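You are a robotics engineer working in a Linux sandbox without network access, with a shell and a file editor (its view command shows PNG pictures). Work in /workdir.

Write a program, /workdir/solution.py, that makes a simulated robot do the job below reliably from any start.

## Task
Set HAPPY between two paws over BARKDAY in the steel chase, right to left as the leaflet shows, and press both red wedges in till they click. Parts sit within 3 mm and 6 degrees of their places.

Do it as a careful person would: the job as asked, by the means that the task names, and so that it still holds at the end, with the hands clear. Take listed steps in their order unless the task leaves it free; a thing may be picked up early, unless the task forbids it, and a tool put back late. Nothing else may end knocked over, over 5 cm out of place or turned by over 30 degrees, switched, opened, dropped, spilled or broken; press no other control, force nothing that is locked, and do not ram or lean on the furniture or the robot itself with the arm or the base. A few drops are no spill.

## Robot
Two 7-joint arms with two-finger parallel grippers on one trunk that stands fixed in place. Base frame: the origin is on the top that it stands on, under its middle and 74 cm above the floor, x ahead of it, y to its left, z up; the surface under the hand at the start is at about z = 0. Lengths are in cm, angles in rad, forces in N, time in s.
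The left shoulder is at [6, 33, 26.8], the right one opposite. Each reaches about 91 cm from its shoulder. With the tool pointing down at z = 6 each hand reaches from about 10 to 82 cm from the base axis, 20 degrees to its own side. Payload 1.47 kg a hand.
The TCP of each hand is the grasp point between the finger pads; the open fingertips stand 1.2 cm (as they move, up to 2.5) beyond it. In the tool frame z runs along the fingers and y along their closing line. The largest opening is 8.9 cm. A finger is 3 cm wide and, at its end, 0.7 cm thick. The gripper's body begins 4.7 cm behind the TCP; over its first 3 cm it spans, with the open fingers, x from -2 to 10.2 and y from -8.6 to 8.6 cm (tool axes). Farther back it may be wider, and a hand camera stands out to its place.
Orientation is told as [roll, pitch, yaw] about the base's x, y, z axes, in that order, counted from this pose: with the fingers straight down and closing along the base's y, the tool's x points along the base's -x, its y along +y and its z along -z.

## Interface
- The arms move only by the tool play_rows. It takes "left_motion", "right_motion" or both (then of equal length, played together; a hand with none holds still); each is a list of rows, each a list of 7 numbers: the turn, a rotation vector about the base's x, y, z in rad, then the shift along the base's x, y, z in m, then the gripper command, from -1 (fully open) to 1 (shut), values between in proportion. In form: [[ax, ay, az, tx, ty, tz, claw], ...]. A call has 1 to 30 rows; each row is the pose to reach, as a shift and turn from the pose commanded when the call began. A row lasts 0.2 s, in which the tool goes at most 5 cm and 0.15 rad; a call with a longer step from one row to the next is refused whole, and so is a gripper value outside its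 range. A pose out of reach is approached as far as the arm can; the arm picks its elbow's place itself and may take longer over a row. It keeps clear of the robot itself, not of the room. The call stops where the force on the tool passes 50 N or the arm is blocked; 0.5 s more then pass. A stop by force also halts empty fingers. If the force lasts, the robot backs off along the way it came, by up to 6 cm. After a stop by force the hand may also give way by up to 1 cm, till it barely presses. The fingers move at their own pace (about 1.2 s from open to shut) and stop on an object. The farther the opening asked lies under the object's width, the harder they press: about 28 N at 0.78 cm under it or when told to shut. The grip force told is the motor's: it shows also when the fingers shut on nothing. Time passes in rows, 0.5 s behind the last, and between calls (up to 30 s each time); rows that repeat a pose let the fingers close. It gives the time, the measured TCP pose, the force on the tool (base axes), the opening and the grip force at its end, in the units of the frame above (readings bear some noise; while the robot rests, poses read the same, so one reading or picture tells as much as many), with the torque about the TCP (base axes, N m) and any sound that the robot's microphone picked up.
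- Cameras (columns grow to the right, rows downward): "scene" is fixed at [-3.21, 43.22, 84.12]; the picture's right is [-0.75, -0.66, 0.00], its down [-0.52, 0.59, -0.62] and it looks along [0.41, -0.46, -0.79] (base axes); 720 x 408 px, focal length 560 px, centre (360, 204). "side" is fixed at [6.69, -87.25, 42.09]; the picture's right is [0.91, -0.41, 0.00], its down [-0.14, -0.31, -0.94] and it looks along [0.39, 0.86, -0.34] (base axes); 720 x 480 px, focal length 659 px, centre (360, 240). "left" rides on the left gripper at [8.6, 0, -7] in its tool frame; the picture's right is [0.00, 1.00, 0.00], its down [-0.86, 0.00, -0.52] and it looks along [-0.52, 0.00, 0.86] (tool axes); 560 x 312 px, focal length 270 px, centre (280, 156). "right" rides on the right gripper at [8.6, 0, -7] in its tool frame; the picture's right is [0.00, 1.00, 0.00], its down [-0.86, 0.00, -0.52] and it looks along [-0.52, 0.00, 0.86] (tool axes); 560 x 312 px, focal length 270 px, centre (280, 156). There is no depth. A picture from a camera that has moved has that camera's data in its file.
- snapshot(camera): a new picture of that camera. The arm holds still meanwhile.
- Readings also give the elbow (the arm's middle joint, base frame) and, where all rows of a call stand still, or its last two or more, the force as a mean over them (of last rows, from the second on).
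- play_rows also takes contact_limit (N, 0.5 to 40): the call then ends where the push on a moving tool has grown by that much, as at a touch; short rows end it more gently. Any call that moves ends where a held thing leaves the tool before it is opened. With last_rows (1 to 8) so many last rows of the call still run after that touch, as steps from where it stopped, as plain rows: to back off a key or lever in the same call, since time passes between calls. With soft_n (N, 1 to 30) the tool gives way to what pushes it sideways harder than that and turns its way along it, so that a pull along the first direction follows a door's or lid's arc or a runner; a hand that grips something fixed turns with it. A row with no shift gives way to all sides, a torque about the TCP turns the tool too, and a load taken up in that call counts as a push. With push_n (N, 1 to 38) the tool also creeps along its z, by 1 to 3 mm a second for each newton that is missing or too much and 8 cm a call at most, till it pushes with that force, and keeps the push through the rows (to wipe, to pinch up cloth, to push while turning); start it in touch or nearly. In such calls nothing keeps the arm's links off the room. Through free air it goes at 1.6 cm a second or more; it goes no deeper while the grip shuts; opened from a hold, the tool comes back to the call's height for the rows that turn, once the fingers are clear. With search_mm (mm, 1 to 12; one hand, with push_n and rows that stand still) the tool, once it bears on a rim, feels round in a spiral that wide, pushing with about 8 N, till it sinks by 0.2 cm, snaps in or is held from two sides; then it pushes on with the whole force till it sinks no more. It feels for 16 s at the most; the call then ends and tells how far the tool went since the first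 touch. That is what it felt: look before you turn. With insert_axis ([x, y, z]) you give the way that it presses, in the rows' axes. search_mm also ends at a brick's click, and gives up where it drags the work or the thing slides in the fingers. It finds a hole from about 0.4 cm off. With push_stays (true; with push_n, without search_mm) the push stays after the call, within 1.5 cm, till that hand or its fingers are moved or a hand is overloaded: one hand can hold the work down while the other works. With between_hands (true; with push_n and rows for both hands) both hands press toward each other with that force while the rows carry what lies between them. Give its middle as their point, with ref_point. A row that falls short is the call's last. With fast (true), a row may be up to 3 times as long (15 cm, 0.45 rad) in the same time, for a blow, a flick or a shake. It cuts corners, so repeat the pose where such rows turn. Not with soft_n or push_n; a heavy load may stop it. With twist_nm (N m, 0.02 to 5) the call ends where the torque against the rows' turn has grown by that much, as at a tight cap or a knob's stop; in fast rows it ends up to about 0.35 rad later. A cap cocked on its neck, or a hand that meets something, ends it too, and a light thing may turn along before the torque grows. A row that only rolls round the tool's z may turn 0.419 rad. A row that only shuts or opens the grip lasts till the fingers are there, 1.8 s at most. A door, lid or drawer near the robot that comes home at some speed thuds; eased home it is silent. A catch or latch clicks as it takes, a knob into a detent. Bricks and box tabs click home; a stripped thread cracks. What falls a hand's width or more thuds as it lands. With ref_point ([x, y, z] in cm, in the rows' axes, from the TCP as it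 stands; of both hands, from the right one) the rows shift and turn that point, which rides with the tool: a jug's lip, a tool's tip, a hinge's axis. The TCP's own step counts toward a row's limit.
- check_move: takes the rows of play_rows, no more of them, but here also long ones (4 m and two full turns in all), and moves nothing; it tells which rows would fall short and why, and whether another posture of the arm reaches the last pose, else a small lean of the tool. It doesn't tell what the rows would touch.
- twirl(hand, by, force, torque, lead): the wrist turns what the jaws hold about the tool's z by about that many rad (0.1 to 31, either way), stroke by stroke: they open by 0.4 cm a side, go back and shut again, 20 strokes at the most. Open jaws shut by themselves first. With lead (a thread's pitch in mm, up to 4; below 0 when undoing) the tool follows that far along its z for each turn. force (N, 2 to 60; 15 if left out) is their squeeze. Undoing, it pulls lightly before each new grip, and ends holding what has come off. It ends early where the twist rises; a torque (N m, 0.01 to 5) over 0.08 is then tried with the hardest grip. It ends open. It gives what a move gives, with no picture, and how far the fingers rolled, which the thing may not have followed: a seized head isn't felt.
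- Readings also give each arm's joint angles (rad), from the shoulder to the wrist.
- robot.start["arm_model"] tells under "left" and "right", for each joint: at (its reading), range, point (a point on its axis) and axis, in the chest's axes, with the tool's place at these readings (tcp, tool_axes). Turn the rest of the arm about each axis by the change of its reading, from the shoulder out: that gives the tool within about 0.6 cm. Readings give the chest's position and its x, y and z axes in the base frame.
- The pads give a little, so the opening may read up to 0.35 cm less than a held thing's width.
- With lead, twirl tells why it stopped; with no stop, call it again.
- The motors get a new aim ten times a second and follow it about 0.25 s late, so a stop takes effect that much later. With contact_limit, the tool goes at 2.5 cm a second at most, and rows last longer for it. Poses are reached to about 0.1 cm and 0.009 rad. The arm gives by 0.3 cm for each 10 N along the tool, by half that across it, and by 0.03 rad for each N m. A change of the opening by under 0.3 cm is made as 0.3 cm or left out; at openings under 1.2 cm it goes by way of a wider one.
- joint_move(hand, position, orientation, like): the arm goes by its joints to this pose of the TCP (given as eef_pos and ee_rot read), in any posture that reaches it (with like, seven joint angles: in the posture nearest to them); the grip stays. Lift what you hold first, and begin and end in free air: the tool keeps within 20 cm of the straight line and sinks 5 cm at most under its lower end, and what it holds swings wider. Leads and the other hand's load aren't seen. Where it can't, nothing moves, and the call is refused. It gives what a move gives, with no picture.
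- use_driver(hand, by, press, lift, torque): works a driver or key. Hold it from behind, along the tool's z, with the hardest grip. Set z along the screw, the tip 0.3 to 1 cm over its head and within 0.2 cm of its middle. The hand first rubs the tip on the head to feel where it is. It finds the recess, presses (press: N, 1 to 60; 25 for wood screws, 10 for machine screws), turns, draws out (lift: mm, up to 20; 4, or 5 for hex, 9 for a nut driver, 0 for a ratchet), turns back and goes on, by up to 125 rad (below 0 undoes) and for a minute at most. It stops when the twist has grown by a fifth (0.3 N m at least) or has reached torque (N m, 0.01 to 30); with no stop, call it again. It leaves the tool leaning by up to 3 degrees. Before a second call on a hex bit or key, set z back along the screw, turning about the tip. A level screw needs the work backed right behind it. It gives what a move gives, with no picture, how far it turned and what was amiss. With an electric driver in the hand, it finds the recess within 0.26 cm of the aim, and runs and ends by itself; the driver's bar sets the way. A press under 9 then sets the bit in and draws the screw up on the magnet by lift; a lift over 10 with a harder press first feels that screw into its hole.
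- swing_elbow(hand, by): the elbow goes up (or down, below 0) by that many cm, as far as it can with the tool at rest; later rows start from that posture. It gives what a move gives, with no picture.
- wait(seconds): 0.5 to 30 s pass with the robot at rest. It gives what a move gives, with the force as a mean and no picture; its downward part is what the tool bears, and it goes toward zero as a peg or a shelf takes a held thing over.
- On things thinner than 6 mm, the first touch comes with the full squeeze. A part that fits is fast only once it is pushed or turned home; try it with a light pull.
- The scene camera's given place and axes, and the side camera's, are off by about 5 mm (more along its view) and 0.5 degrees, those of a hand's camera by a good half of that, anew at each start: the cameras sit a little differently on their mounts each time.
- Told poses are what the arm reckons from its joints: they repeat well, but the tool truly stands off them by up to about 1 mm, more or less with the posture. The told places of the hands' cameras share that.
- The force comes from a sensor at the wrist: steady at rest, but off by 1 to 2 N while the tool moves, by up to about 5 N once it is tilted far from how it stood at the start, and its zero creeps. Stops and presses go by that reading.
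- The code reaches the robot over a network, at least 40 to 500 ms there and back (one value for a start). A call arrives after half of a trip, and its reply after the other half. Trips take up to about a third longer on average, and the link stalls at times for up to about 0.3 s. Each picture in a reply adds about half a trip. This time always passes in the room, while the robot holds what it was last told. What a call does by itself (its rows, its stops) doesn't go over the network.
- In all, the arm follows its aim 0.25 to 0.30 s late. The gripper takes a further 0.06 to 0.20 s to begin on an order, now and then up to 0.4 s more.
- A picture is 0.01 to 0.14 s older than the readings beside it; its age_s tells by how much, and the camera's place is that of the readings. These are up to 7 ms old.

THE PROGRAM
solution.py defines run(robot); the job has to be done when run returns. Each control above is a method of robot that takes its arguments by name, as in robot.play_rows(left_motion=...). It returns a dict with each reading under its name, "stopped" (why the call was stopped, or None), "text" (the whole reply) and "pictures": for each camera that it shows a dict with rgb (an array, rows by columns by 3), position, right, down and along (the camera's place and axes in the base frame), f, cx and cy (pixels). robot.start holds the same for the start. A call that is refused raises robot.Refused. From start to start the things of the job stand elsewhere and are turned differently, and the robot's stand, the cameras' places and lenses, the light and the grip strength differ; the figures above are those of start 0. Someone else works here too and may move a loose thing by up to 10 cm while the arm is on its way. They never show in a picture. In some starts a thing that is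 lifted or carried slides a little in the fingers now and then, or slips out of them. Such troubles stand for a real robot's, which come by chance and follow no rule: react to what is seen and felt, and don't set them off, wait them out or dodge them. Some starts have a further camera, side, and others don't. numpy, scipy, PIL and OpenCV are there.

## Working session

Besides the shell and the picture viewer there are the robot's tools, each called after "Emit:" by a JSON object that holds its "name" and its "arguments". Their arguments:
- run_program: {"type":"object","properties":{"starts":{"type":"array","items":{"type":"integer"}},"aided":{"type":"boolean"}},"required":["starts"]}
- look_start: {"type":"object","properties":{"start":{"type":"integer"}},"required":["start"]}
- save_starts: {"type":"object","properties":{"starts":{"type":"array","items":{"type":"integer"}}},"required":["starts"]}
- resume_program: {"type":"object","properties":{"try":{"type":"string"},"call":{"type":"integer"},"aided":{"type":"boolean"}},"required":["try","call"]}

Start 0 reads:
time: 0.0
left_eef_pos: [46.2, 31.58, 26.03]
left_ee_rot: [0.0, -0.002, 0.0]
left_ft_force: [0.0, 0.0, 0.0]
left_torque: [0.0, 0.0, 0.0]
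left_opening: 8.88
left_grasp_force: 0.1
left_joint angles: [1.29, -0.572, -1.042, 2.178, -0.504, 1.311, -2.674]
left_elbow: [6.6, 47.4, 52.91]
right_eef_pos: [37.45, -11.48, 34.82]
right_ee_rot: [-0.002, 0.0, 0.002]
right_ft_force: [0.0, 0.0, 0.0]
right_torque: [0.0, 0.0, 0.0]
right_opening: 8.88
right_grasp_force: 0.0
right_joint angles: [1.063, -0.358, -0.375, 2.026, -0.131, 1.452, -2.419]
right_elbow: [4.89, -38.9, 56.01]
chest position: [0.0, 0.0, 26.81]
chest axes: [[1.0, 0.0004, 0.0], [-0.0004, 1.0, 0.0], [0.0, 0.0, 1.0]]
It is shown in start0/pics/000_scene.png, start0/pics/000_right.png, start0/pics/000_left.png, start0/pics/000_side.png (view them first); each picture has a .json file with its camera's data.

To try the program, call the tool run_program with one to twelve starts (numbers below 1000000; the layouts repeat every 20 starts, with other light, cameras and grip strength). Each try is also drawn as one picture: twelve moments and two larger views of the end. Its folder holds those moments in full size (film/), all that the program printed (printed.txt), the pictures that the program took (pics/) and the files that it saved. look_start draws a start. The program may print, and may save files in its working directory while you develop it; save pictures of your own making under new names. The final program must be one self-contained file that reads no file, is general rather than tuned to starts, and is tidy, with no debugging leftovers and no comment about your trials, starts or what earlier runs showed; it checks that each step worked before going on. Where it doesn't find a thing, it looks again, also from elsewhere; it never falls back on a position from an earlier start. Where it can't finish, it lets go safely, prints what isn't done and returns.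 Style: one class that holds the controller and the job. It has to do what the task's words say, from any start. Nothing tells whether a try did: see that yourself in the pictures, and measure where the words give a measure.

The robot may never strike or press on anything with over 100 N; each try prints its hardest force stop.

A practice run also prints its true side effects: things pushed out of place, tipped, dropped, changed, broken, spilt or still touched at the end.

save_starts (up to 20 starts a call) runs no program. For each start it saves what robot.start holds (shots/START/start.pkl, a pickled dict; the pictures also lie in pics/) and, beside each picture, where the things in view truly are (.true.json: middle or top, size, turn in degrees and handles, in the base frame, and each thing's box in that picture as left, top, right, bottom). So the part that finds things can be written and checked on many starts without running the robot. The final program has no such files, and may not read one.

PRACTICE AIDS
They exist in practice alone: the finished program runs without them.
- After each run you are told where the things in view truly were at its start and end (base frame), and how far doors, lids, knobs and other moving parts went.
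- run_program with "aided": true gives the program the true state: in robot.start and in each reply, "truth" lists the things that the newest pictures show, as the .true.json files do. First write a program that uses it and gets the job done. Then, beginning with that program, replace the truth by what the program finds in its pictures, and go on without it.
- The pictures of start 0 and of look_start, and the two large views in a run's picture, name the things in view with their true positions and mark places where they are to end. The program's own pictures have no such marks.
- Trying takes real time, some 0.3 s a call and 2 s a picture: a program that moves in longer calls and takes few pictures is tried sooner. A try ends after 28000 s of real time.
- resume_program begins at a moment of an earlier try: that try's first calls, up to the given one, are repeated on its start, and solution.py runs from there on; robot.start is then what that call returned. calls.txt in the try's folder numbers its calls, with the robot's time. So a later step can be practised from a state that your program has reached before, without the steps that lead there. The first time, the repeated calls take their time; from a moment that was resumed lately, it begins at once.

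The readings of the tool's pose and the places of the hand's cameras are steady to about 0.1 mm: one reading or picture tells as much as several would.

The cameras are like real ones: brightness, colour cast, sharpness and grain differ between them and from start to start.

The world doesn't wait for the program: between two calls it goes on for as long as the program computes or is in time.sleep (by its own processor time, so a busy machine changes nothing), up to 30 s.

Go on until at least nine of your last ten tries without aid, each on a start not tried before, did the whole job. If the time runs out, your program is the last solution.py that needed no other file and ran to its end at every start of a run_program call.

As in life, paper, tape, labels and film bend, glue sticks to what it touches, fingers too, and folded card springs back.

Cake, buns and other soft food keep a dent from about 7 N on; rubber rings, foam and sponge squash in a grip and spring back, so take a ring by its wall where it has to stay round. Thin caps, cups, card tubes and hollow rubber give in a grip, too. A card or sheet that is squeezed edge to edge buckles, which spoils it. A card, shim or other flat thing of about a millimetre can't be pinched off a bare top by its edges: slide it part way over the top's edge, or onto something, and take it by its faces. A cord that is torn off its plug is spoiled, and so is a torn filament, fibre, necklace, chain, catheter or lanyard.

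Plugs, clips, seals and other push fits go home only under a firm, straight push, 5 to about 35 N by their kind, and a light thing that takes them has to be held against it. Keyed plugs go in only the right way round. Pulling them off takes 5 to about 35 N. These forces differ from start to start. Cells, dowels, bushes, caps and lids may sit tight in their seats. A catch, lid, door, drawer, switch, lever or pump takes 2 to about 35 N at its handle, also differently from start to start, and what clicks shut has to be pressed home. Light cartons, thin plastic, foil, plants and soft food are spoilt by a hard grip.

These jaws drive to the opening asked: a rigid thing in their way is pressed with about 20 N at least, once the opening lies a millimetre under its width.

```bash
cd /workdir; ls -laR . | head -50; cat start0/pics/*.json; nproc; free -g; python3 -V
```

```text
.:
total 16
drwxr-xr-x  4 agent agent 4096 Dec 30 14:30 .
drwxr-xr-x 22 root  root  4096 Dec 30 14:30 ..
drwxr-xr-x  2 agent agent 4096 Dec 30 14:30 pics
drwxr-xr-x  3 agent agent 4096 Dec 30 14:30 start0

./pics:
total 8
drwxr-xr-x 2 agent agent 4096 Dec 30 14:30 .
drwxr-xr-x 4 agent agent 4096 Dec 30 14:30 ..

./start0:
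total 12
drwxr-xr-x 3 agent agent 4096 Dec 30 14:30 .
drwxr-xr-x 4 agent agent 4096 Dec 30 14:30 ..
drwxr-xr-x 2 agent agent 4096 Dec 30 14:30 pics

./start0/pics:
total 1460
drwxr-xr-x 2 agent agent   4096 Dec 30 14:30 .
drwxr-xr-x 3 agent agent   4096 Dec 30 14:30 ..
-rw-r--r-- 1 agent agent    193 Jan  1  1970 000_left.json
-rw-r--r-- 1 agent agent 263110 Jan  1  1970 000_left.png
-rw-r--r-- 1 agent agent    193 Jan  1  1970 000_right.json
-rw-r--r-- 1 agent agent 262017 Jan  1  1970 000_right.png
-rw-r--r-- 1 agent agent    195 Jan  1  1970 000_scene.json
-rw-r--r-- 1 agent agent 469724 Jan  1  1970 000_scene.png
-rw-r--r-- 1 agent agent    195 Jan  1  1970 000_side.json
-rw-r--r-- 1 agent agent 467060 Jan  1  1970 000_side.png
{"position": [37.61, 31.68, 32.96], "right": [-0.0008, 1.0, -0.001], "down": [0.8545, 0.0011, 0.5196], "along": [0.5196, -0.0004, -0.8545], "f": 270.1, "cx": 280.0, "cy": 156.0, "age_s": 0.024}{"position": [28.84, -11.57, 41.88], "right": [-0.0021, 1.0, -0.0015], "down": [0.855, 0.0026, 0.5187], "along": [0.5187, -0.0003, -0.855], "f": 270.1, "cx": 280.0, "cy": 156.0, "age_s": 0.045}{"position": [-3.21, 43.22, 84.12], "right": [-0.7471, -0.6648, 0.0], "down": [-0.5241, 0.589, -0.6151], "along": [0.4089, -0.4595, -0.7884], "f": 560.5, "cx": 360.0, "cy": 204.0, "age_s": 0.032}{"position": [6.69, -87.25, 42.09], "right": [0.9101, -0.4144, 0.0], "down": [-0.1418, -0.3114, -0.9396], "along": [0.3894, 0.8552, -0.3422], "f": 659.4, "cx": 360.0, "cy": 240.0, "age_s": 0.027}2
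               total        used        free      shared  buff/cache   available
Mem:               3           0           3           0           0           3
Swap:              0           0           0
Python 3.13.15
```

View /workdir/start0/pics/000_scene.png

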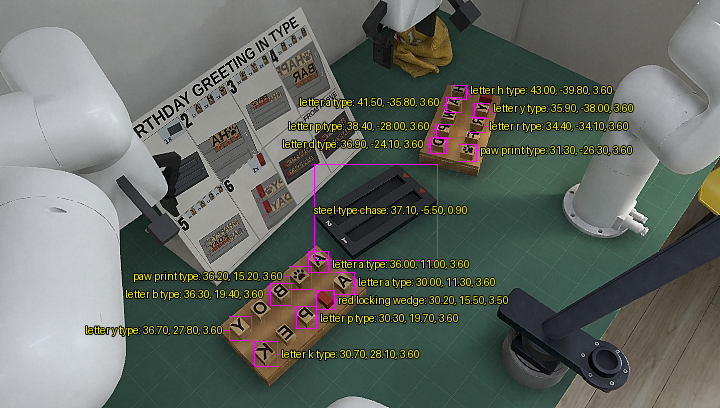

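View /workdir/start0/pics/000_right.png

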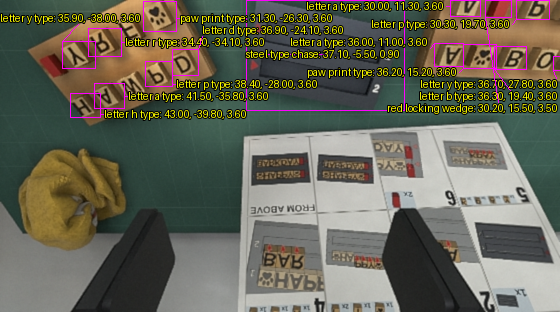

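View /workdir/start0/pics/000_left.png

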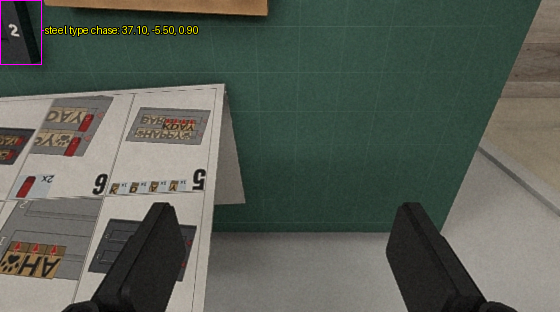

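View /workdir/start0/pics/000_side.png

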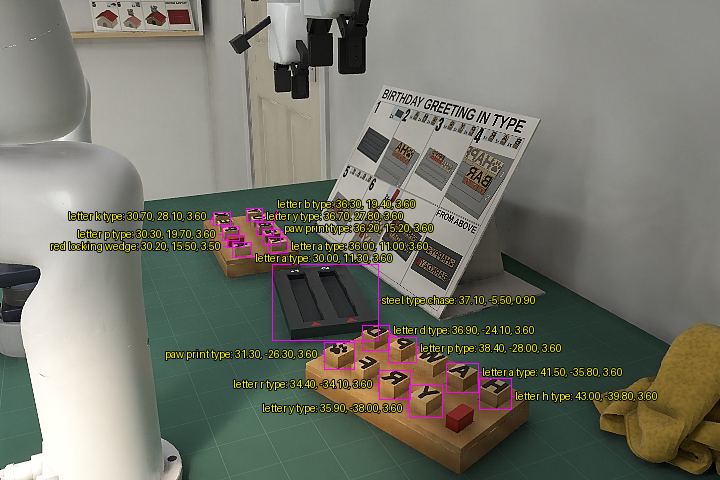

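Emit:
{"name": "save_starts", "arguments": {"starts": [0,1,2,3,4,5,6,7,8,9,10,11,12,13,14,15,16,17,18,19]}}

```text
shots/0: start.pkl, pics/000_scene.true.json, pics/000_right.true.json, pics/000_left.true.json, pics/000_side.true.json
shots/1: start.pkl, pics/000_scene.true.json, pics/000_right.true.json, pics/000_left.true.json, pics/000_side.true.json
shots/2: start.pkl, pics/000_scene.true.json, pics/000_right.true.json, pics/000_left.true.json, pics/000_side.true.json
shots/3: start.pkl, pics/000_scene.true.json, pics/000_right.true.json, pics/000_left.true.json, pics/000_side.true.json
shots/4: start.pkl, pics/000_scene.true.json, pics/000_right.true.json, pics/000_left.true.json, pics/000_side.true.json
shots/5: start.pkl, pics/000_scene.true.json, pics/000_right.true.json, pics/000_left.true.json, pics/000_side.true.json
shots/6: start.pkl, pics/000_scene.true.json, pics/000_right.true.json, pics/000_left.true.json, pics/000_side.true.json
shots/7: start.pkl, pics/000_scene.true.json, pics/000_right.true.json, pics/000_left.true.json, pics/000_side.true.json
shots/8: start.pkl, pics/000_scene.true.json, pics/000_right.true.json, pics/000_left.true.json, pics/000_side.true.json
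shots/9: start.pkl, pics/000_scene.true.json, pics/000_right.true.json, pics/000_left.true.json, pics/000_side.true.json
shots/10: start.pkl, pics/000_scene.true.json, pics/000_right.true.json, pics/000_left.true.json, pics/000_side.true.json
shots/11: start.pkl, pics/000_scene.true.json, pics/000_right.true.json, pics/000_left.true.json, pics/000_side.true.json
shots/12: start.pkl, pics/000_scene.true.json, pics/000_right.true.json, pics/000_left.true.json, pics/000_side.true.json
shots/13: start.pkl, pics/000_scene.true.json, pics/000_right.true.json, pics/000_left.true.json, pics/000_side.true.json
shots/14: start.pkl, pics/000_scene.true.json, pics/000_right.true.json, pics/000_left.true.json, pics/000_side.true.json
shots/15: start.pkl, pics/000_scene.true.json, pics/000_right.true.json, pics/000_left.true.json, pics/000_side.true.json
shots/16: start.pkl, pics/000_scene.true.json, pics/000_right.true.json, pics/000_left.true.json, pics/000_side.true.json
shots/17: start.pkl, pics/000_scene.true.json, pics/000_right.true.json, pics/000_left.true.json, pics/000_side.true.json
shots/18: start.pkl, pics/000_scene.true.json, pics/000_right.true.json, pics/000_left.true.json, pics/000_side.true.json
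shots/19: start.pkl, pics/000_scene.true.json, pics/000_right.true.json, pics/000_left.true.json, pics/000_side.true.json
```

```bash
cd /workdir; ls shots/0 shots/0/pics; cat shots/0/pics/000_scene.true.json; echo; python3 -c "
import pickle
s=pickle.load(open('shots/0/start.pkl','rb'))
for k,v in s.items():
    if k=='pictures':
        for c,p in v.items(): print(c,{a:(b if a!='rgb' else b.shape) for a,b in p.items()})
    else: print(k,repr(v))
"; pip list 2>/dev/null; fc-list | head
```

```text
shots/0:
pics
start.pkl

shots/0/pics:
000_left.json
000_left.png
000_left.true.json
000_right.json
000_right.png
000_right.true.json
000_scene.json
000_scene.png
000_scene.true.json
000_side.json
000_side.png
000_side.true.json
{"time_s": 0.0, "things": [{"name": "steel type chase", "centre": [37.1, -5.5, 0.9], "size": [20.0, 11.6, 1.7], "yaw": 79.0, "tilt": 0, "foot_top_z": [0.0, 1.7], "box": [314, 164, 437, 260]}, {"name": "paw print type", "centre": [36.2, 15.2, 3.6], "size": [2.3, 2.5, 2.3], "yaw": -92.0, "tilt": 0, "foot_top_z": [2.4, 4.7], "box": [289, 266, 311, 289]}, {"name": "letter h type", "centre": [43.0, -39.8, 3.6], "size": [2.1, 2.5, 2.3], "yaw": -69.0, "tilt": 0, "foot_top_z": [2.4, 4.7], "box": [451, 85, 466, 99]}, {"name": "letter a type", "centre": [36.0, 11.0, 3.6], "size": [2.2, 2.5, 2.3], "yaw": -92.0, "tilt": 0, "foot_top_z": [2.4, 4.7], "box": [308, 251, 328, 272]}, {"name": "letter p type", "centre": [30.3, 19.7, 3.6], "size": [1.9, 2.5, 2.3], "yaw": -92.0, "tilt": 0, "foot_top_z": [2.4, 4.7], "box": [296, 306, 316, 328]}, {"name": "letter p type", "centre": [38.4, -28.0, 3.6], "size": [1.9, 2.5, 2.3], "yaw": -69.0, "tilt": 0, "foot_top_z": [2.4, 4.7], "box": [436, 124, 451, 138]}, {"name": "letter y type", "centre": [36.7, 27.8, 3.6], "size": [2.1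, 2.5, 2.3], "yaw": -92.0, "tilt": 0, "foot_top_z": [2.4, 4.7], "box": [229, 316, 251, 340]}, {"name": "paw print type", "centre": [31.3, -26.3, 3.6], "size": [2.3, 2.5, 2.3], "yaw": -69.0, "tilt": 0, "foot_top_z": [2.4, 4.7], "box": [459, 144, 476, 161]}, {"name": "letter b type", "centre": [36.3, 19.4, 3.6], "size": [2.0, 2.5, 2.3], "yaw": -92.0, "tilt": 0, "foot_top_z": [2.4, 4.7], "box": [270, 283, 291, 305]}, {"name": "letter a type", "centre": [30.0, 11.3, 3.6], "size": [2.2, 2.5, 2.3], "yaw": -92.0, "tilt": 0, "foot_top_z": [2.4, 4.7], "box": [333, 272, 354, 294]}, {"name": "letter r type", "centre": [34.4, -34.1, 3.6], "size": [2.0, 2.5, 2.3], "yaw": -69.0, "tilt": 0, "foot_top_z": [2.4, 4.7], "box": [469, 117, 485, 132]}, {"name": "letter k type", "centre": [30.7, 28.1, 3.6], "size": [2.2, 2.5, 2.3], "yaw": -92.0, "tilt": 0, "foot_top_z": [2.4, 4.7], "box": [254, 341, 277, 366]}, {"name": "letter d type", "centre": [36.9, -24.1, 3.6], "size": [2.1, 2.5, 2.3], "yaw": -69.0, "tilt": 0, "foot_top_z": [2.4, 4.7], "box": [430, 137, 446, 153]}, {"name": "letter a type", "centre": [41.5, -35.8, 3.6], "size": [2.2, 2.5, 2.3], "yaw": -69.0, "tilt": 0, "foot_top_z": [2.4, 4.7], "box": [446, 97, 461, 112]}, {"name": "letter y type", "centre": [35.9, -38.0, 3.6], "size": [2.1, 2.5, 2.3], "yaw": -69.0, "tilt": 0, "foot_top_z": [2.4, 4.7], "box": [474, 103, 489, 118]}, {"name": "red locking wedge", "centre": [30.2, 15.5, 3.5], "size": [1.4, 2.5, 2.1], "yaw": -92.0, "tilt": 0, "foot_top_z": [2.4, 4.5], "box": [316, 290, 334, 309]}]}
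stopped None
text 'time: 0.0\nleft_eef_pos: [46.2, 31.58, 26.03]\nleft_ee_rot: [0.0, -0.002, 0.0]\nleft_ft_force: [0.0, 0.0, 0.0]\nleft_torque: [0.0, 0.0, 0.0]\nleft_opening: 8.88\nleft_grasp_force: 0.1\nleft_joint angles: [1.29, -0.572, -1.042, 2.178, -0.504, 1.311, -2.674]\nleft_elbow: [6.6, 47.4, 52.91]\nright_eef_pos: [37.45, -11.48, 34.82]\nright_ee_rot: [-0.002, 0.0, 0.002]\nright_ft_force: [0.0, 0.0, 0.0]\nright_torque: [0.0, 0.0, 0.0]\nright_opening: 8.88\nright_grasp_force: 0.0\nright_joint angles: [1.063, -0.358, -0.375, 2.026, -0.131, 1.452, -2.419]\nright_elbow: [4.89, -38.9, 56.01]\nchest position: [0.0, 0.0, 26.81]\nchest axes: [[1.0, 0.0004, 0.0], [-0.0004, 1.0, 0.0], [0.0, 0.0, 1.0]]'
time 0.0
left_eef_pos [46.2, 31.58, 26.03]
left_ee_rot [0.0, -0.002, 0.0]
left_ft_force [0.0, 0.0, 0.0]
left_torque [0.0, 0.0, 0.0]
left_opening 8.88
left_grasp_force 0.1
left_joint angles [1.29, -0.572, -1.042, 2.178, -0.504, 1.311, -2.674]
left_elbow [6.6, 47.4, 52.91]
right_eef_pos [37.45, -11.48, 34.82]
right_ee_rot [-0.002, 0.0, 0.002]
right_ft_force [0.0, 0.0, 0.0]
right_torque [0.0, 0.0, 0.0]
right_opening 8.88
right_grasp_force 0.0
right_joint angles [1.063, -0.358, -0.375, 2.026, -0.131, 1.452, -2.419]
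right_elbow [4.89, -38.9, 56.01]
chest position [0.0, 0.0, 26.81]
chest axes [[1.0, 0.0004, 0.0], [-0.0004, 1.0, 0.0], [0.0, 0.0, 1.0]]
scene {'position': array([-3.21, 43.22, 84.12]), 'right': array([-0.7471, -0.6648,  0.    ]), 'down': array([-0.5241,  0.589 , -0.6151]), 'along': array([ 0.4089, -0.4595, -0.7884]), 'f': 560.5, 'cx': 360.0, 'cy': 204.0, 'age_s': 0.032, 'rgb': (408, 720, 3)}
right {'position': array([ 28.84, -11.57,  41.88]), 'right': array([-0.0021,  1.    , -0.0015]), 'down': array([0.855 , 0.0026, 0.5187]), 'along': array([ 5.187e-01, -3.000e-04, -8.550e-01]), 'f': 270.1, 'cx': 280.0, 'cy': 156.0, 'age_s': 0.045, 'rgb': (312, 560, 3)}
left {'position': array([37.61, 31.68, 32.96]), 'right': array([-8.e-04,  1.e+00, -1.e-03]), 'down': array([0.8545, 0.0011, 0.5196]), 'along': array([ 5.196e-01, -4.000e-04, -8.545e-01]), 'f': 270.1, 'cx': 280.0, 'cy': 156.0, 'age_s': 0.024, 'rgb': (312, 560, 3)}
side {'position': array([  6.69, -87.25,  42.09]), 'right': array([ 0.9101, -0.4144,  0.    ]), 'down': array([-0.1418, -0.3114, -0.9396]), 'along': array([ 0.3894,  0.8552, -0.3422]), 'f': 659.4, 'cx': 360.0, 'cy': 240.0, 'age_s': 0.027, 'rgb': (480, 720, 3)}
arm_model {'left': {'at': [1.29015, -0.57229, -1.04161, 2.17817, -0.50475, 1.31109, -2.67402], 'range': [[-3.05433, 3.05433], [-2.02458, 2.05949], [-3.05433, 3.05433], [-0.05236, 3.15905], [-3.05433, 3.05433], [-1.65806, 3.10669], [-3.05433, 3.05433]], 'point': [[6.0, 33.0, 0.0], [6.0, 33.0, 0.0], [1.61, 48.25, 24.63], [6.58, 47.36, 26.07], [39.38, 35.01, 23.89], [39.38, 35.01, 23.89], [46.18, 31.58, 14.2]], 'axis': [[0.0, 0.0, -1.0], [0.9609, 0.277, 0.0], [0.15, -0.5204, -0.8407], [0.2841, 0.8371, -0.4675], [-0.8632, 0.4355, 0.2553], [0.4505, 0.8928, 0.0002], [-0.0015, 0.0006, 1.0]], 'slides': [False, False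, False, False, False, False, False], 'tcp': [46.2, 31.57, -0.78], 'tool_axes': [[-1.0, -0.0003, -0.0015], [-0.0003, 1.0, -0.0006], [0.0015, -0.0006, -1.0]]}, 'right': {'at': [1.06221, -0.35797, -0.37559, 2.0265, -0.1309, 1.45159, -2.41868], 'range': [[-3.05433, 3.05433], [-2.02458, 2.05949], [-3.05433, 3.05433], [-0.05236, 3.15905], [-3.05433, 3.05433], [-1.65806, 3.10669], [-3.05433, 3.05433]], 'point': [[6.0, -33.0, 0.0], [6.0, -33.0, 0.0], [1.0, -41.97, 27.45], [4.91, -38.91, 29.16], [31.74, -16.52, 32.7], [31.74, -16.52, 32.7], [37.43, -11.5, 22.99]], 'axis': [[0.0, 0.0, 1.0], [-0.8735, 0.4869, 0.0], [-0.1706, -0.306, 0.9366], [-0.6453, 0.753, 0.1285], [0.7437, 0.6577, -0.1195], [-0.6626, 0.749, -0.001], [0.0003, -0.0011, -1.0]], 'slides': [False, False, False, False, False, False, False], 'tcp': [37.44, -11.52, 8.01], 'tool_axes': [[-1.0, -0.0013, -0.0003], [-0.0013, 1.0, -0.0011], [0.0003, -0.0011, -1.0]]}}bash: fc-list: command not found
```

```bash
cd /workdir; python3 -c "
import numpy, scipy, cv2, PIL; print(numpy.__version__, scipy.__version__, cv2.__version__, PIL.__version__)
import pickle, json, glob
from PIL import Image
import numpy as np
for i in range(20):
    s=pickle.load(open(f'shots/{i}/start.pkl','rb'))
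    print(i, s['left_eef_pos'], s['right_eef_pos'], s['left_ee_rot'], s['right_ee_rot'], s['chest position'], list(s['pictures']), np.round(s['pictures']['scene']['position'],1), s['pictures']['scene']['f'], s['pictures']['left']['f'])
    th={}
    for f in glob.glob(f'shots/{i}/pics/*.true.json'):
        for t in json.load(open(f))['things']:
            th[(t['name'],tuple(t['centre']))]=t
    print('   ',len(th),[ (t['name'],t['centre'],t['yaw']) for t in th.values() if 'type' not in t['name'] or 'chase' in t['name']])
ims=[pickle.load(open(f'shots/{i}/start.pkl','rb'))['pictures']['scene']['rgb'] for i in range(20)]
import os; os.makedirs('tmp',exist_ok=True)
for k in range(0,20,6):
    L=ims[k:k+6]
    while len(L)<6: L.append(np.zeros_like(ims[0]))
    Image.fromarray(np.vstack([np.hstack(L[j:j+2]) for j in (0,2,4)])).save(f'tmp/scenes{k}.png')
"
```

```text
2.3.5 1.16.1 4.12.0 12.3.0
0 [46.2, 31.58, 26.03] [37.45, -11.48, 34.82] [0.0, -0.002, 0.0] [-0.002, 0.0, 0.002] [0.0, 0.0, 26.81] ['scene', 'right', 'left', 'side'] [-3.2 43.2 84.1] 560.5 270.1
    16 [('steel type chase', [37.1, -5.5, 0.9], 79.0), ('red locking wedge', [30.2, 15.5, 3.5], -92.0)]
1 [42.18, 33.84, 30.06] [46.11, -4.56, 34.35] [0.0, 0.0, 0.002] [0.0, 0.0, 0.002] [-0.01, 0.01, 26.77] ['scene', 'right', 'left', 'side'] [  8.  -68.6  58.9] 503.3 270.1
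    16 [('steel type chase', [34.9, 2.2, 0.9], -18.0), ('red locking wedge', [32.6, 24.4, 3.5], -74.0)]
2 [45.78, 6.39, 24.69] [41.36, -29.75, 25.3] [0.0, 0.0, 0.002] [0.0, 0.002, 0.0] [-0.02, -0.01, 26.78] ['scene', 'right', 'left', 'side'] [-16.8  26.5  73.9] 560.5 270.1
    16 [('steel type chase', [34.0, -14.4, 0.9], 173.0), ('red locking wedge', [33.2, 1.6, 3.5], -68.0)]
3 [37.29, 32.55, 30.01] [39.07, -2.8, 28.14] [0.0, 0.002, 0.0] [0.0, 0.0, 0.002] [-0.0, 0.01, 26.79] ['scene', 'right', 'left', 'side'] [-18.8  40.4  84.9] 518.1 270.1
    16 [('steel type chase', [26.9, -3.4, 0.9], -90.0), ('red locking wedge', [21.4, 23.1, 3.5], -126.0)]
4 [45.28, 9.53, 28.23] [49.38, -33.84, 25.67] [0.0, 0.0, 0.002] [0.0, 0.0, 0.002] [0.01, 0.0, 26.81] ['scene', 'right', 'left', 'side'] [-12.3  30.5  82.9] 515.6 270.1
    16 [('steel type chase', [22.6, -14.7, 0.9], 93.0), ('red locking wedge', [18.8, 8.3, 3.5], -72.0)]
5 [37.72, 10.51, 30.71] [40.64, -22.16, 29.5] [0.0, 0.0, 0.002] [0.0, 0.0, -0.002] [0.01, 0.01, 26.81] ['scene', 'right', 'left', 'side'] [ 35.8 -86.6  64.9] 448.5 270.1
    16 [('steel type chase', [31.9, -13.9, 0.9], 53.0), ('red locking wedge', [25.6, 9.8, 3.5], -91.0)]
6 [42.51, 18.34, 25.5] [42.02, -19.42, 27.95] [0.0, 0.0, 0.0] [0.0, 0.0, 0.002] [-0.0, -0.0, 26.81] ['scene', 'right', 'left', 'side'] [21.7 57.2 70.3] 560.5 270.1
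    16 [('steel type chase', [28.3, -9.4, 0.9], 158.0), ('red locking wedge', [22.0, 13.4, 3.5], -98.0)]
7 [38.12, 31.57, 33.4] [46.25, -1.95, 26.84] [0.0, 0.0, 0.0] [0.0, 0.0, 0.0] [-0.0, -0.01, 26.8] ['scene', 'right', 'left', 'side'] [ 41.7 -98.8  86. ] 560.5 270.1
    16 [('steel type chase', [25.5, -0.6, 0.9], 149.0), ('red locking wedge', [17.1, 20.9, 3.5], -104.0)]
8 [46.56, 37.68, 30.92] [44.9, -10.92, 27.07] [0.0, 0.0, 0.0] [0.0, 0.0, 0.002] [0.01, -0.02, 26.8] ['scene', 'right', 'left', 'side'] [ 25.5 -74.2  76.7] 460.4 270.1
    16 [('steel type chase', [31.2, -3.7, 0.9], -68.0), ('red locking wedge', [24.0, 20.4, 3.5], -116.0)]
9 [42.91, 36.09, 28.13] [45.86, -6.02, 25.51] [0.0, 0.0, 0.002] [0.0, 0.0, 0.0] [0.0, -0.0, 26.81] ['scene', 'right', 'left', 'side'] [ 4.2 47.2 87.4] 445.1 270.1
    16 [('steel type chase', [37.7, 0.8, 0.9], -91.0), ('red locking wedge', [27.9, 24.2, 3.5], -92.0)]
10 [40.48, 22.49, 28.96] [38.19, -8.44, 30.91] [-0.001, -0.002, -0.002] [-0.002, 0.002, 0.002] [-0.02, -0.01, 26.78] ['scene', 'right', 'left', 'side'] [-7.7 36.4 82.5] 538.3 270.1
    16 [('steel type chase', [32.3, -4.6, 0.9], 144.0), ('red locking wedge', [31.3, 16.1, 3.5], -79.0)]
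11 [37.66, 10.79, 33.7] [35.47, -16.6, 34.32] [0.0, 0.0, 0.002] [0.0, 0.0, 0.0] [-0.0, -0.0, 26.8] ['scene', 'right', 'left', 'side'] [62.3 30.1 82. ] 560.5 270.1
    16 [('steel type chase', [33.0, -12.8, 0.9], 149.0), ('red locking wedge', [28.4, 8.4, 3.5], -74.0)]
12 [38.47, 7.39, 34.4] [33.21, -20.76, 35.04] [0.0, 0.0, 0.0] [0.004, -0.001, -0.002] [0.0, -0.01, 26.8] ['scene', 'right', 'left', 'side'] [27.4 77.6 96.5] 560.5 270.1
    16 [('steel type chase', [20.4, -15.9, 0.9], -85.0), ('red locking wedge', [14.1, 9.9, 3.5], -94.0)]
13 [53.24, 4.8, 26.13] [13.77, -72.3, 31.02] [0.0, 0.0, 0.002] [0.0, 0.0, 0.002] [-0.02, -0.02, 26.78] ['scene', 'right', 'left', 'side'] [52.8 48.3 66.1] 560.5 270.1
    16 [('steel type chase', [27.8, -20.3, 0.9], -81.0), ('red locking wedge', [20.1, 3.0, 3.5], -56.0)]
14 [43.89, 37.5, 30.26] [46.22, -2.27, 26.61] [0.0, 0.0, 0.0] [-0.002, 0.0, -0.002] [-0.0, 0.02, 26.8] ['scene', 'right', 'left', 'side'] [ 30.4 -67.4  71.1] 451.0 270.1
    16 [('steel type chase', [30.7, 1.6, 0.9], 39.0), ('red locking wedge', [27.6, 24.5, 3.5], -94.0)]
15 [45.1, 21.44, 25.97] [41.95, -19.61, 30.9] [0.0, 0.0, 0.002] [0.002, -0.002, 0.0] [-0.0, -0.0, 26.79] ['scene', 'right', 'left', 'side'] [-9.  35.6 78.5] 560.5 270.1
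    16 [('steel type chase', [34.9, -9.7, 0.9], -155.0), ('red locking wedge', [29.9, 11.9, 3.5], -117.0)]
16 [35.59, 29.59, 35.04] [38.98, -3.52, 31.29] [0.0, 0.0, 0.0] [0.0, 0.0, 0.002] [-0.01, -0.01, 26.81] ['scene', 'right', 'left', 'side'] [-9.  56.6 73.7] 547.5 270.1
    16 [('steel type chase', [33.2, -0.3, 0.9], 24.0), ('red locking wedge', [30.2, 25.7, 3.5], -85.0)]
17 [44.94, 10.82, 24.98] [47.66, -27.45, 24.46] [0.0, -0.002, 0.0] [0.0, 0.0, 0.0] [0.01, -0.01, 26.79] ['scene', 'right', 'left', 'side'] [-13.2  23.9  83. ] 551.8 270.1
    16 [('steel type chase', [31.5, -17.3, 0.9], -99.0), ('red locking wedge', [27.6, 6.0, 3.5], -113.0)]
18 [46.55, 21.8, 26.16] [43.54, -15.62, 24.77] [0.0, 0.0, 0.0] [0.0, 0.0, 0.001] [-0.0, 0.0, 26.8] ['scene', 'right', 'left', 'side'] [  3.9 -80.3  61.9] 547.0 270.1
    16 [('steel type chase', [30.6, -7.7, 0.9], 138.0), ('red locking wedge', [27.9, 11.9, 3.5], -89.0)]
19 [42.58, 25.69, 31.95] [44.51, -12.68, 24.75] [0.002, 0.0, -0.002] [0.0, 0.0, 0.0] [0.01, 0.01, 26.8] ['scene', 'right', 'left', 'side'] [  7.3 -70.3  64.6] 453.0 270.1
    16 [('steel type chase', [35.7, -5.5, 0.9], 174.0), ('red locking wedge', [30.2, 18.9, 3.5], -64.0)]
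```

View /workdir/tmp/scenes0.png

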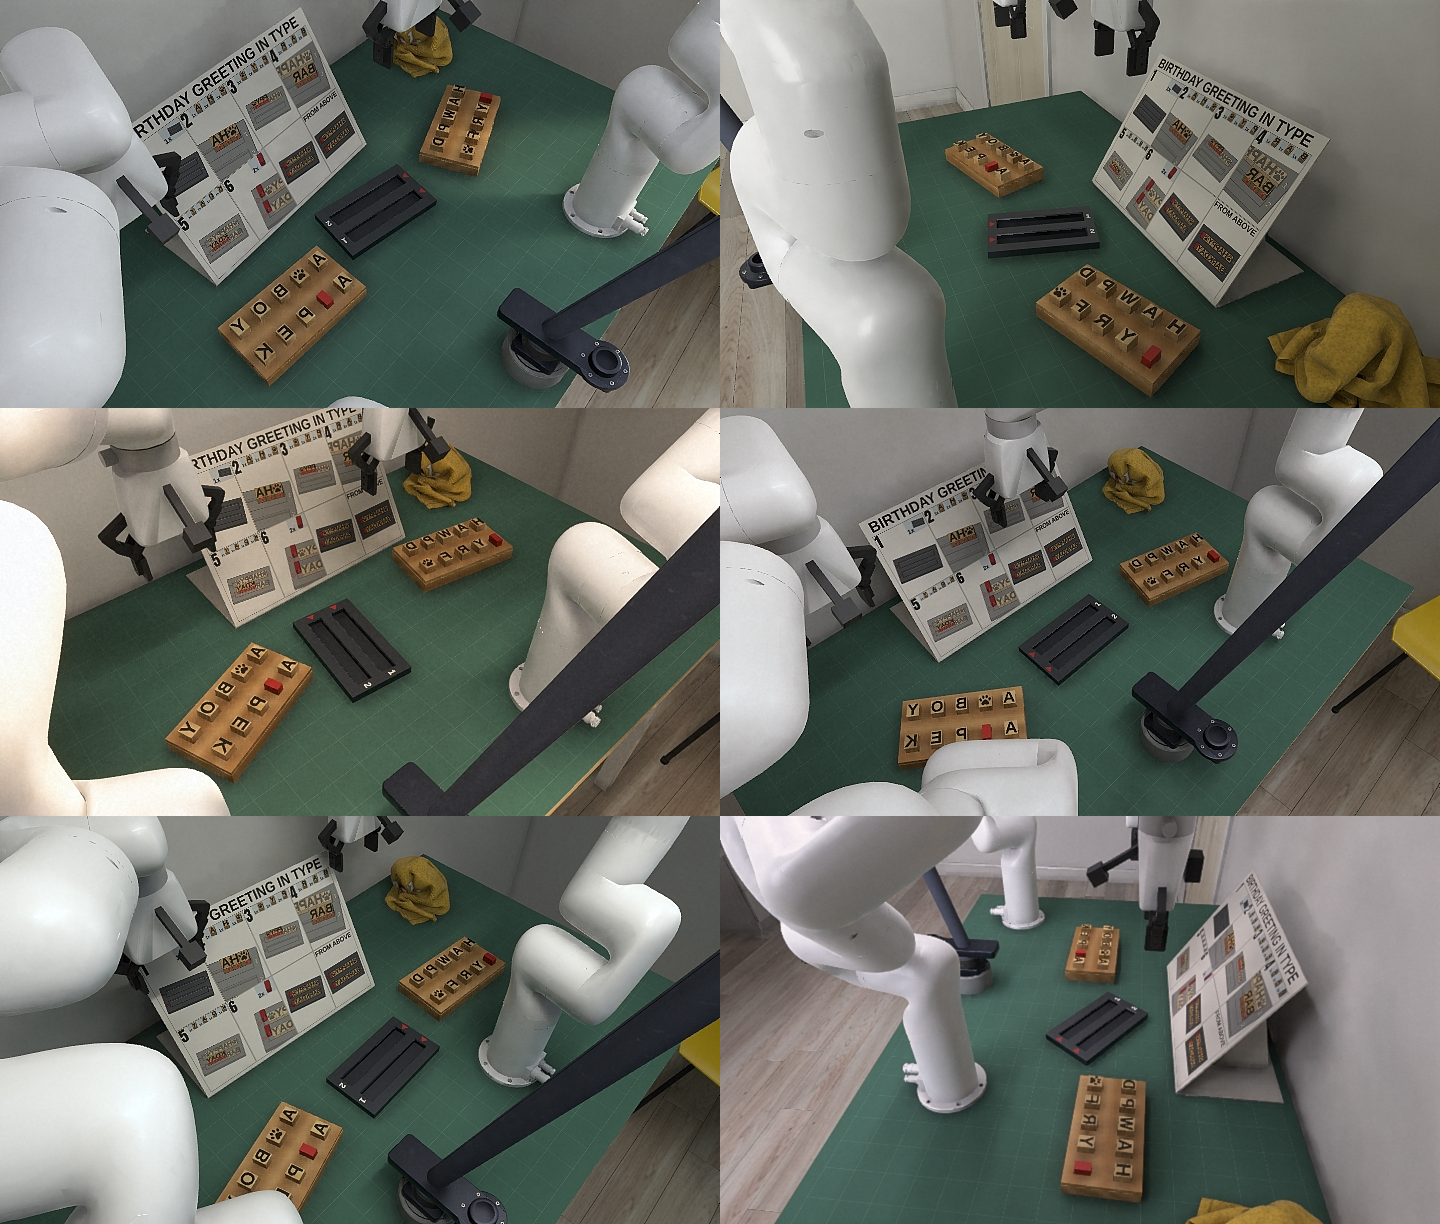

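View /workdir/tmp/scenes6.png

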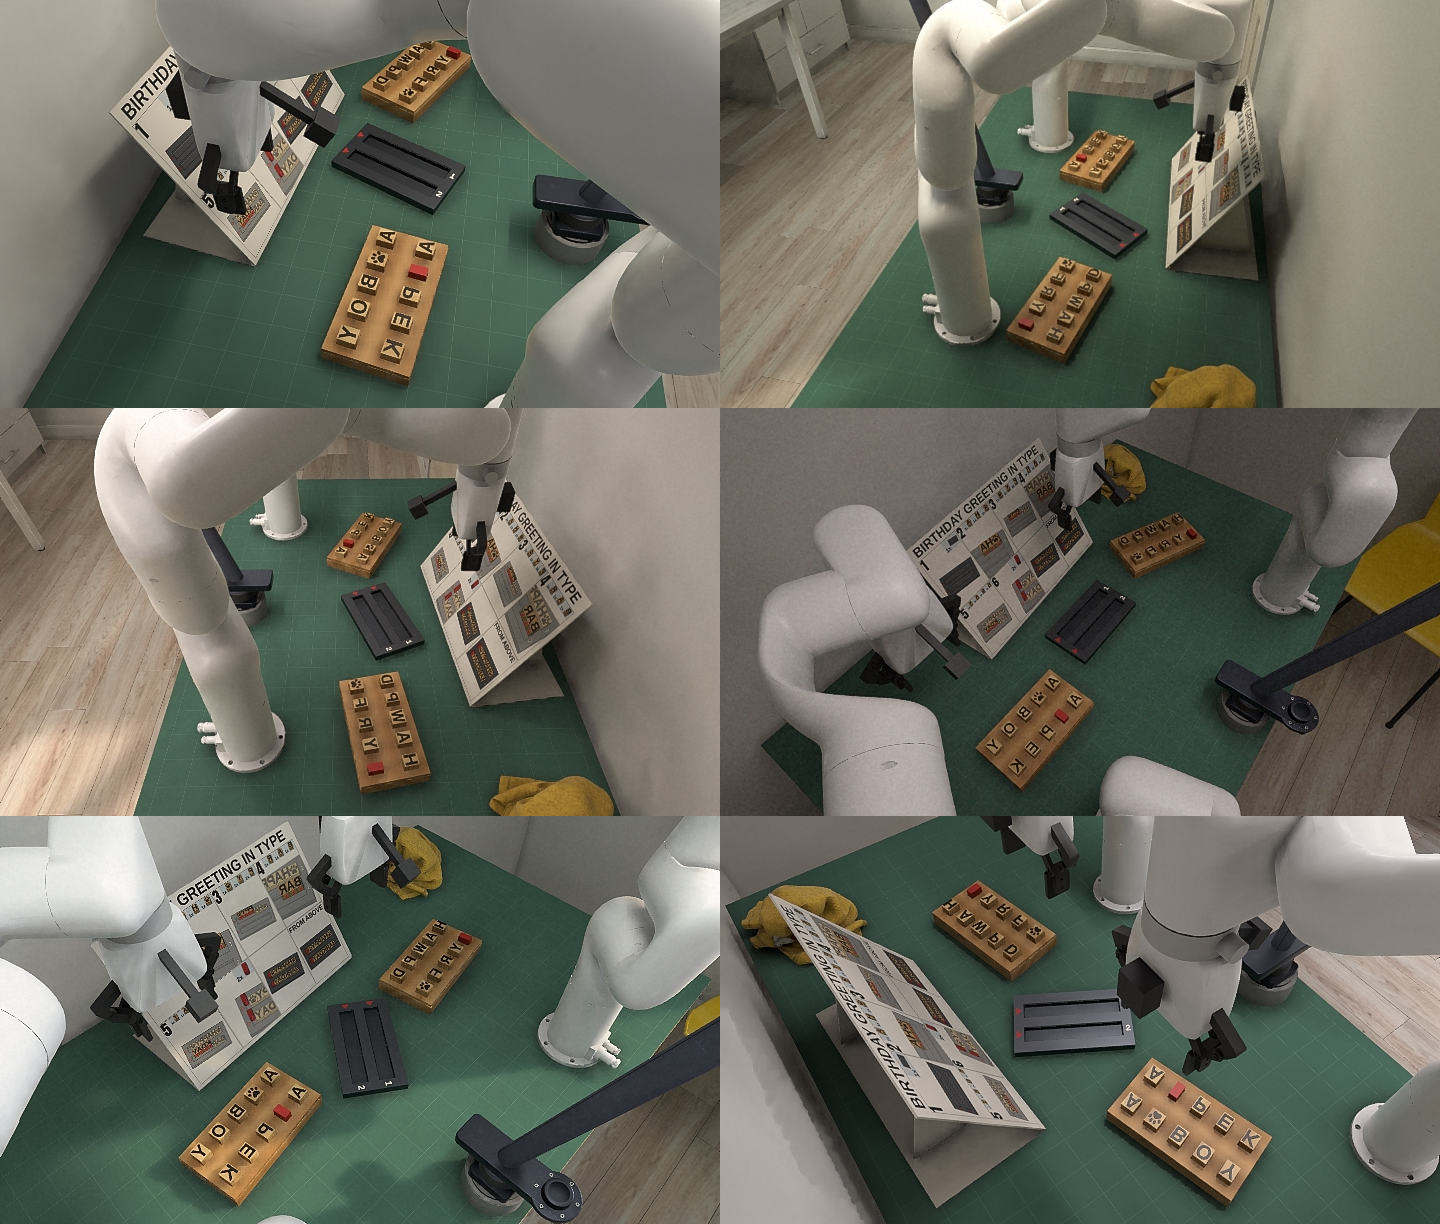

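View /workdir/tmp/scenes12.png

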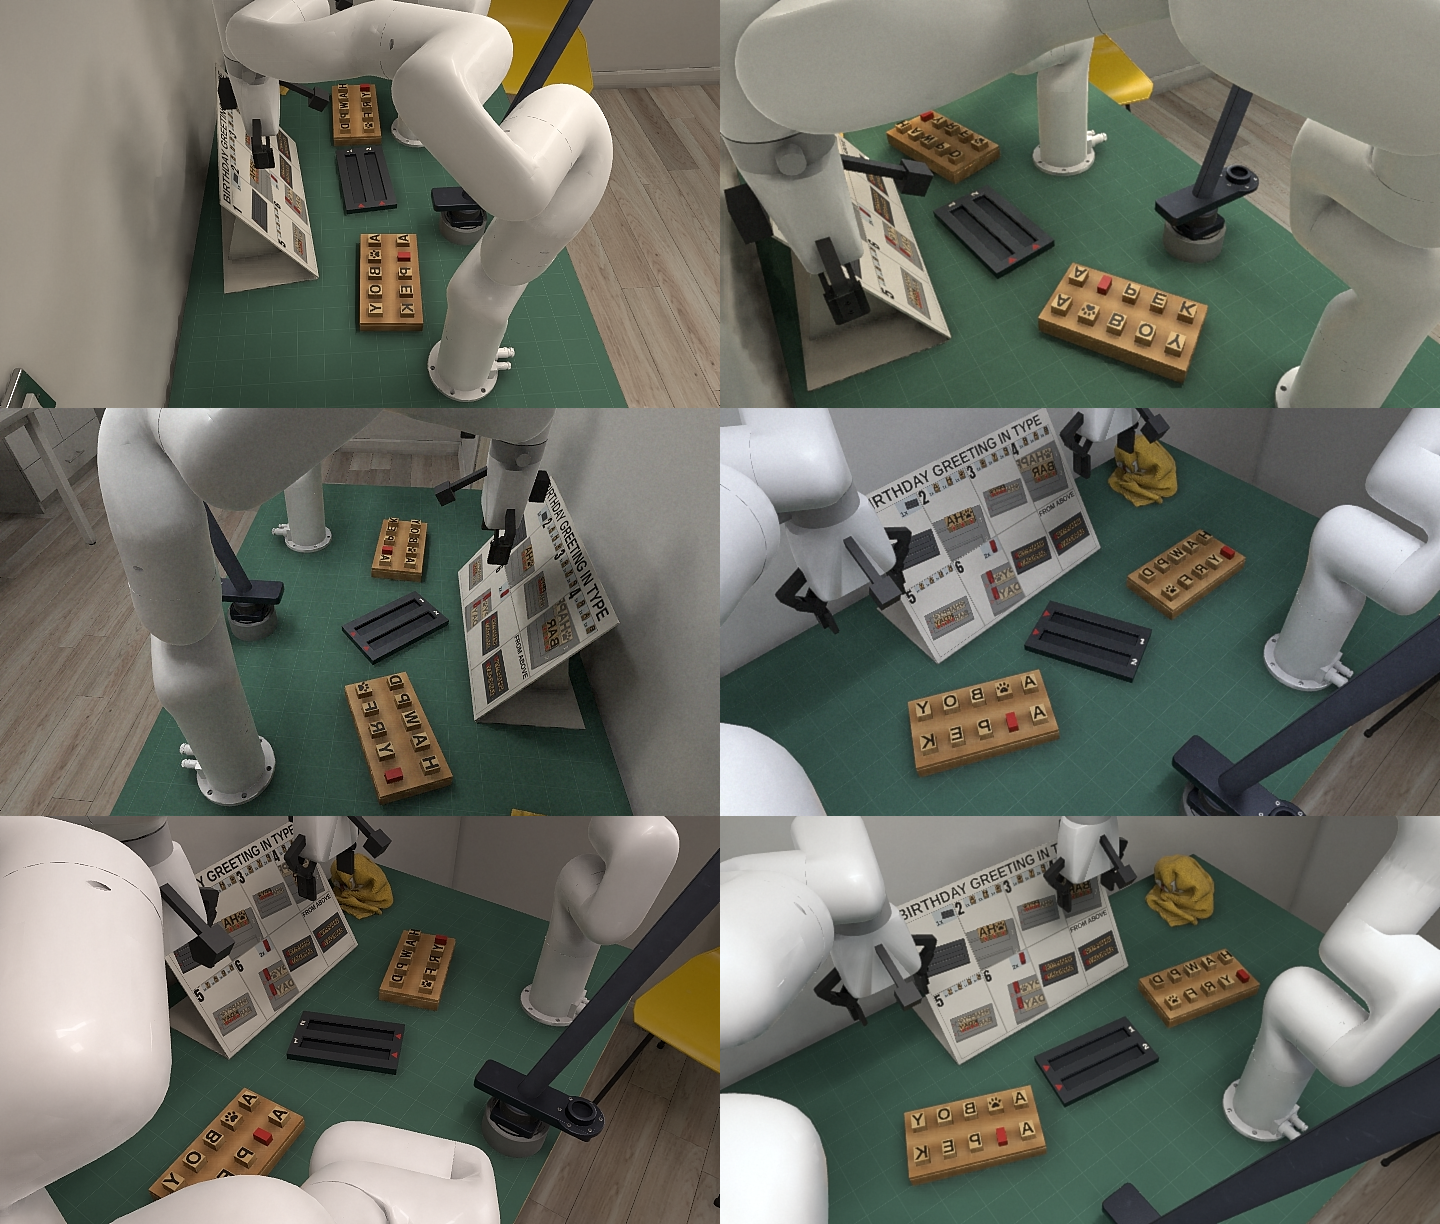

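Emit:
{"name": "look_start", "arguments": {"start": 13}}

```text
time: 0.0
left_eef_pos: [53.24, 4.8, 26.13]
left_ee_rot: [0.0, 0.0, 0.002]
left_ft_force: [0.0, 0.0, 0.0]
left_torque: [0.0, 0.0, 0.0]
left_opening: 8.9
left_grasp_force: 0.0
left_joint angles: [0.052, 0.293, 0.567, 1.623, -0.164, 1.272, -2.492]
left_elbow: [18.5, 29.49, 53.62]
right_eef_pos: [13.77, -72.3, 31.02]
right_ee_rot: [0.0, 0.0, 0.002]
right_ft_force: [0.0, 0.0, 0.0]
right_torque: [0.0, 0.0, 0.0]
right_opening: 8.9
right_grasp_force: 0.0
right_joint angles: [-1.389, -0.265, 0.012, 2.08, 0.003, 1.328, 1.763]
right_elbow: [5.61, -30.39, 56.52]
chest position: [-0.02, -0.02, 26.78]
chest axes: [[1.0, 0.0004, 0.0], [-0.0004, 1.0, 0.0], [0.0, 0.0, 1.0]]
pictures: runs/002_start13/pics/000_scene.png, runs/002_start13/pics/000_right.png, runs/002_start13/pics/000_left.png, runs/002_start13/pics/000_side.png
```

View /workdir/runs/002_start13/pics/000_side.png

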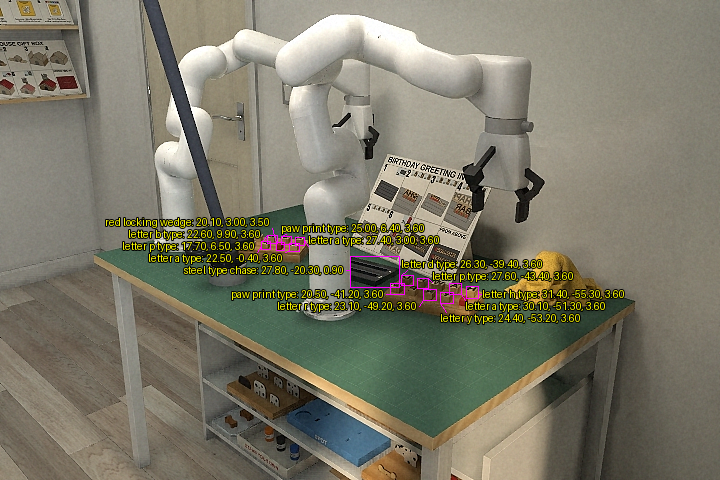

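```bash
cd /workdir; python3 -c "
import pickle, json, glob
from PIL import Image
import numpy as np
ims=[pickle.load(open(f'shots/{i}/start.pkl','rb'))['pictures'] for i in range(20)]
L=[p[c]['rgb'] for p in ims[:12] for c in ('right','left')]
Image.fromarray(np.vstack([np.hstack(L[j:j+3]) for j in range(0,15,3)])).save('tmp/hands.png')
print([ 'side' in p for p in ims])
"
```

```text
[True, True, True, True, True, True, True, True, True, True, True, True, True, True, True, True, True, True, True, True]
```

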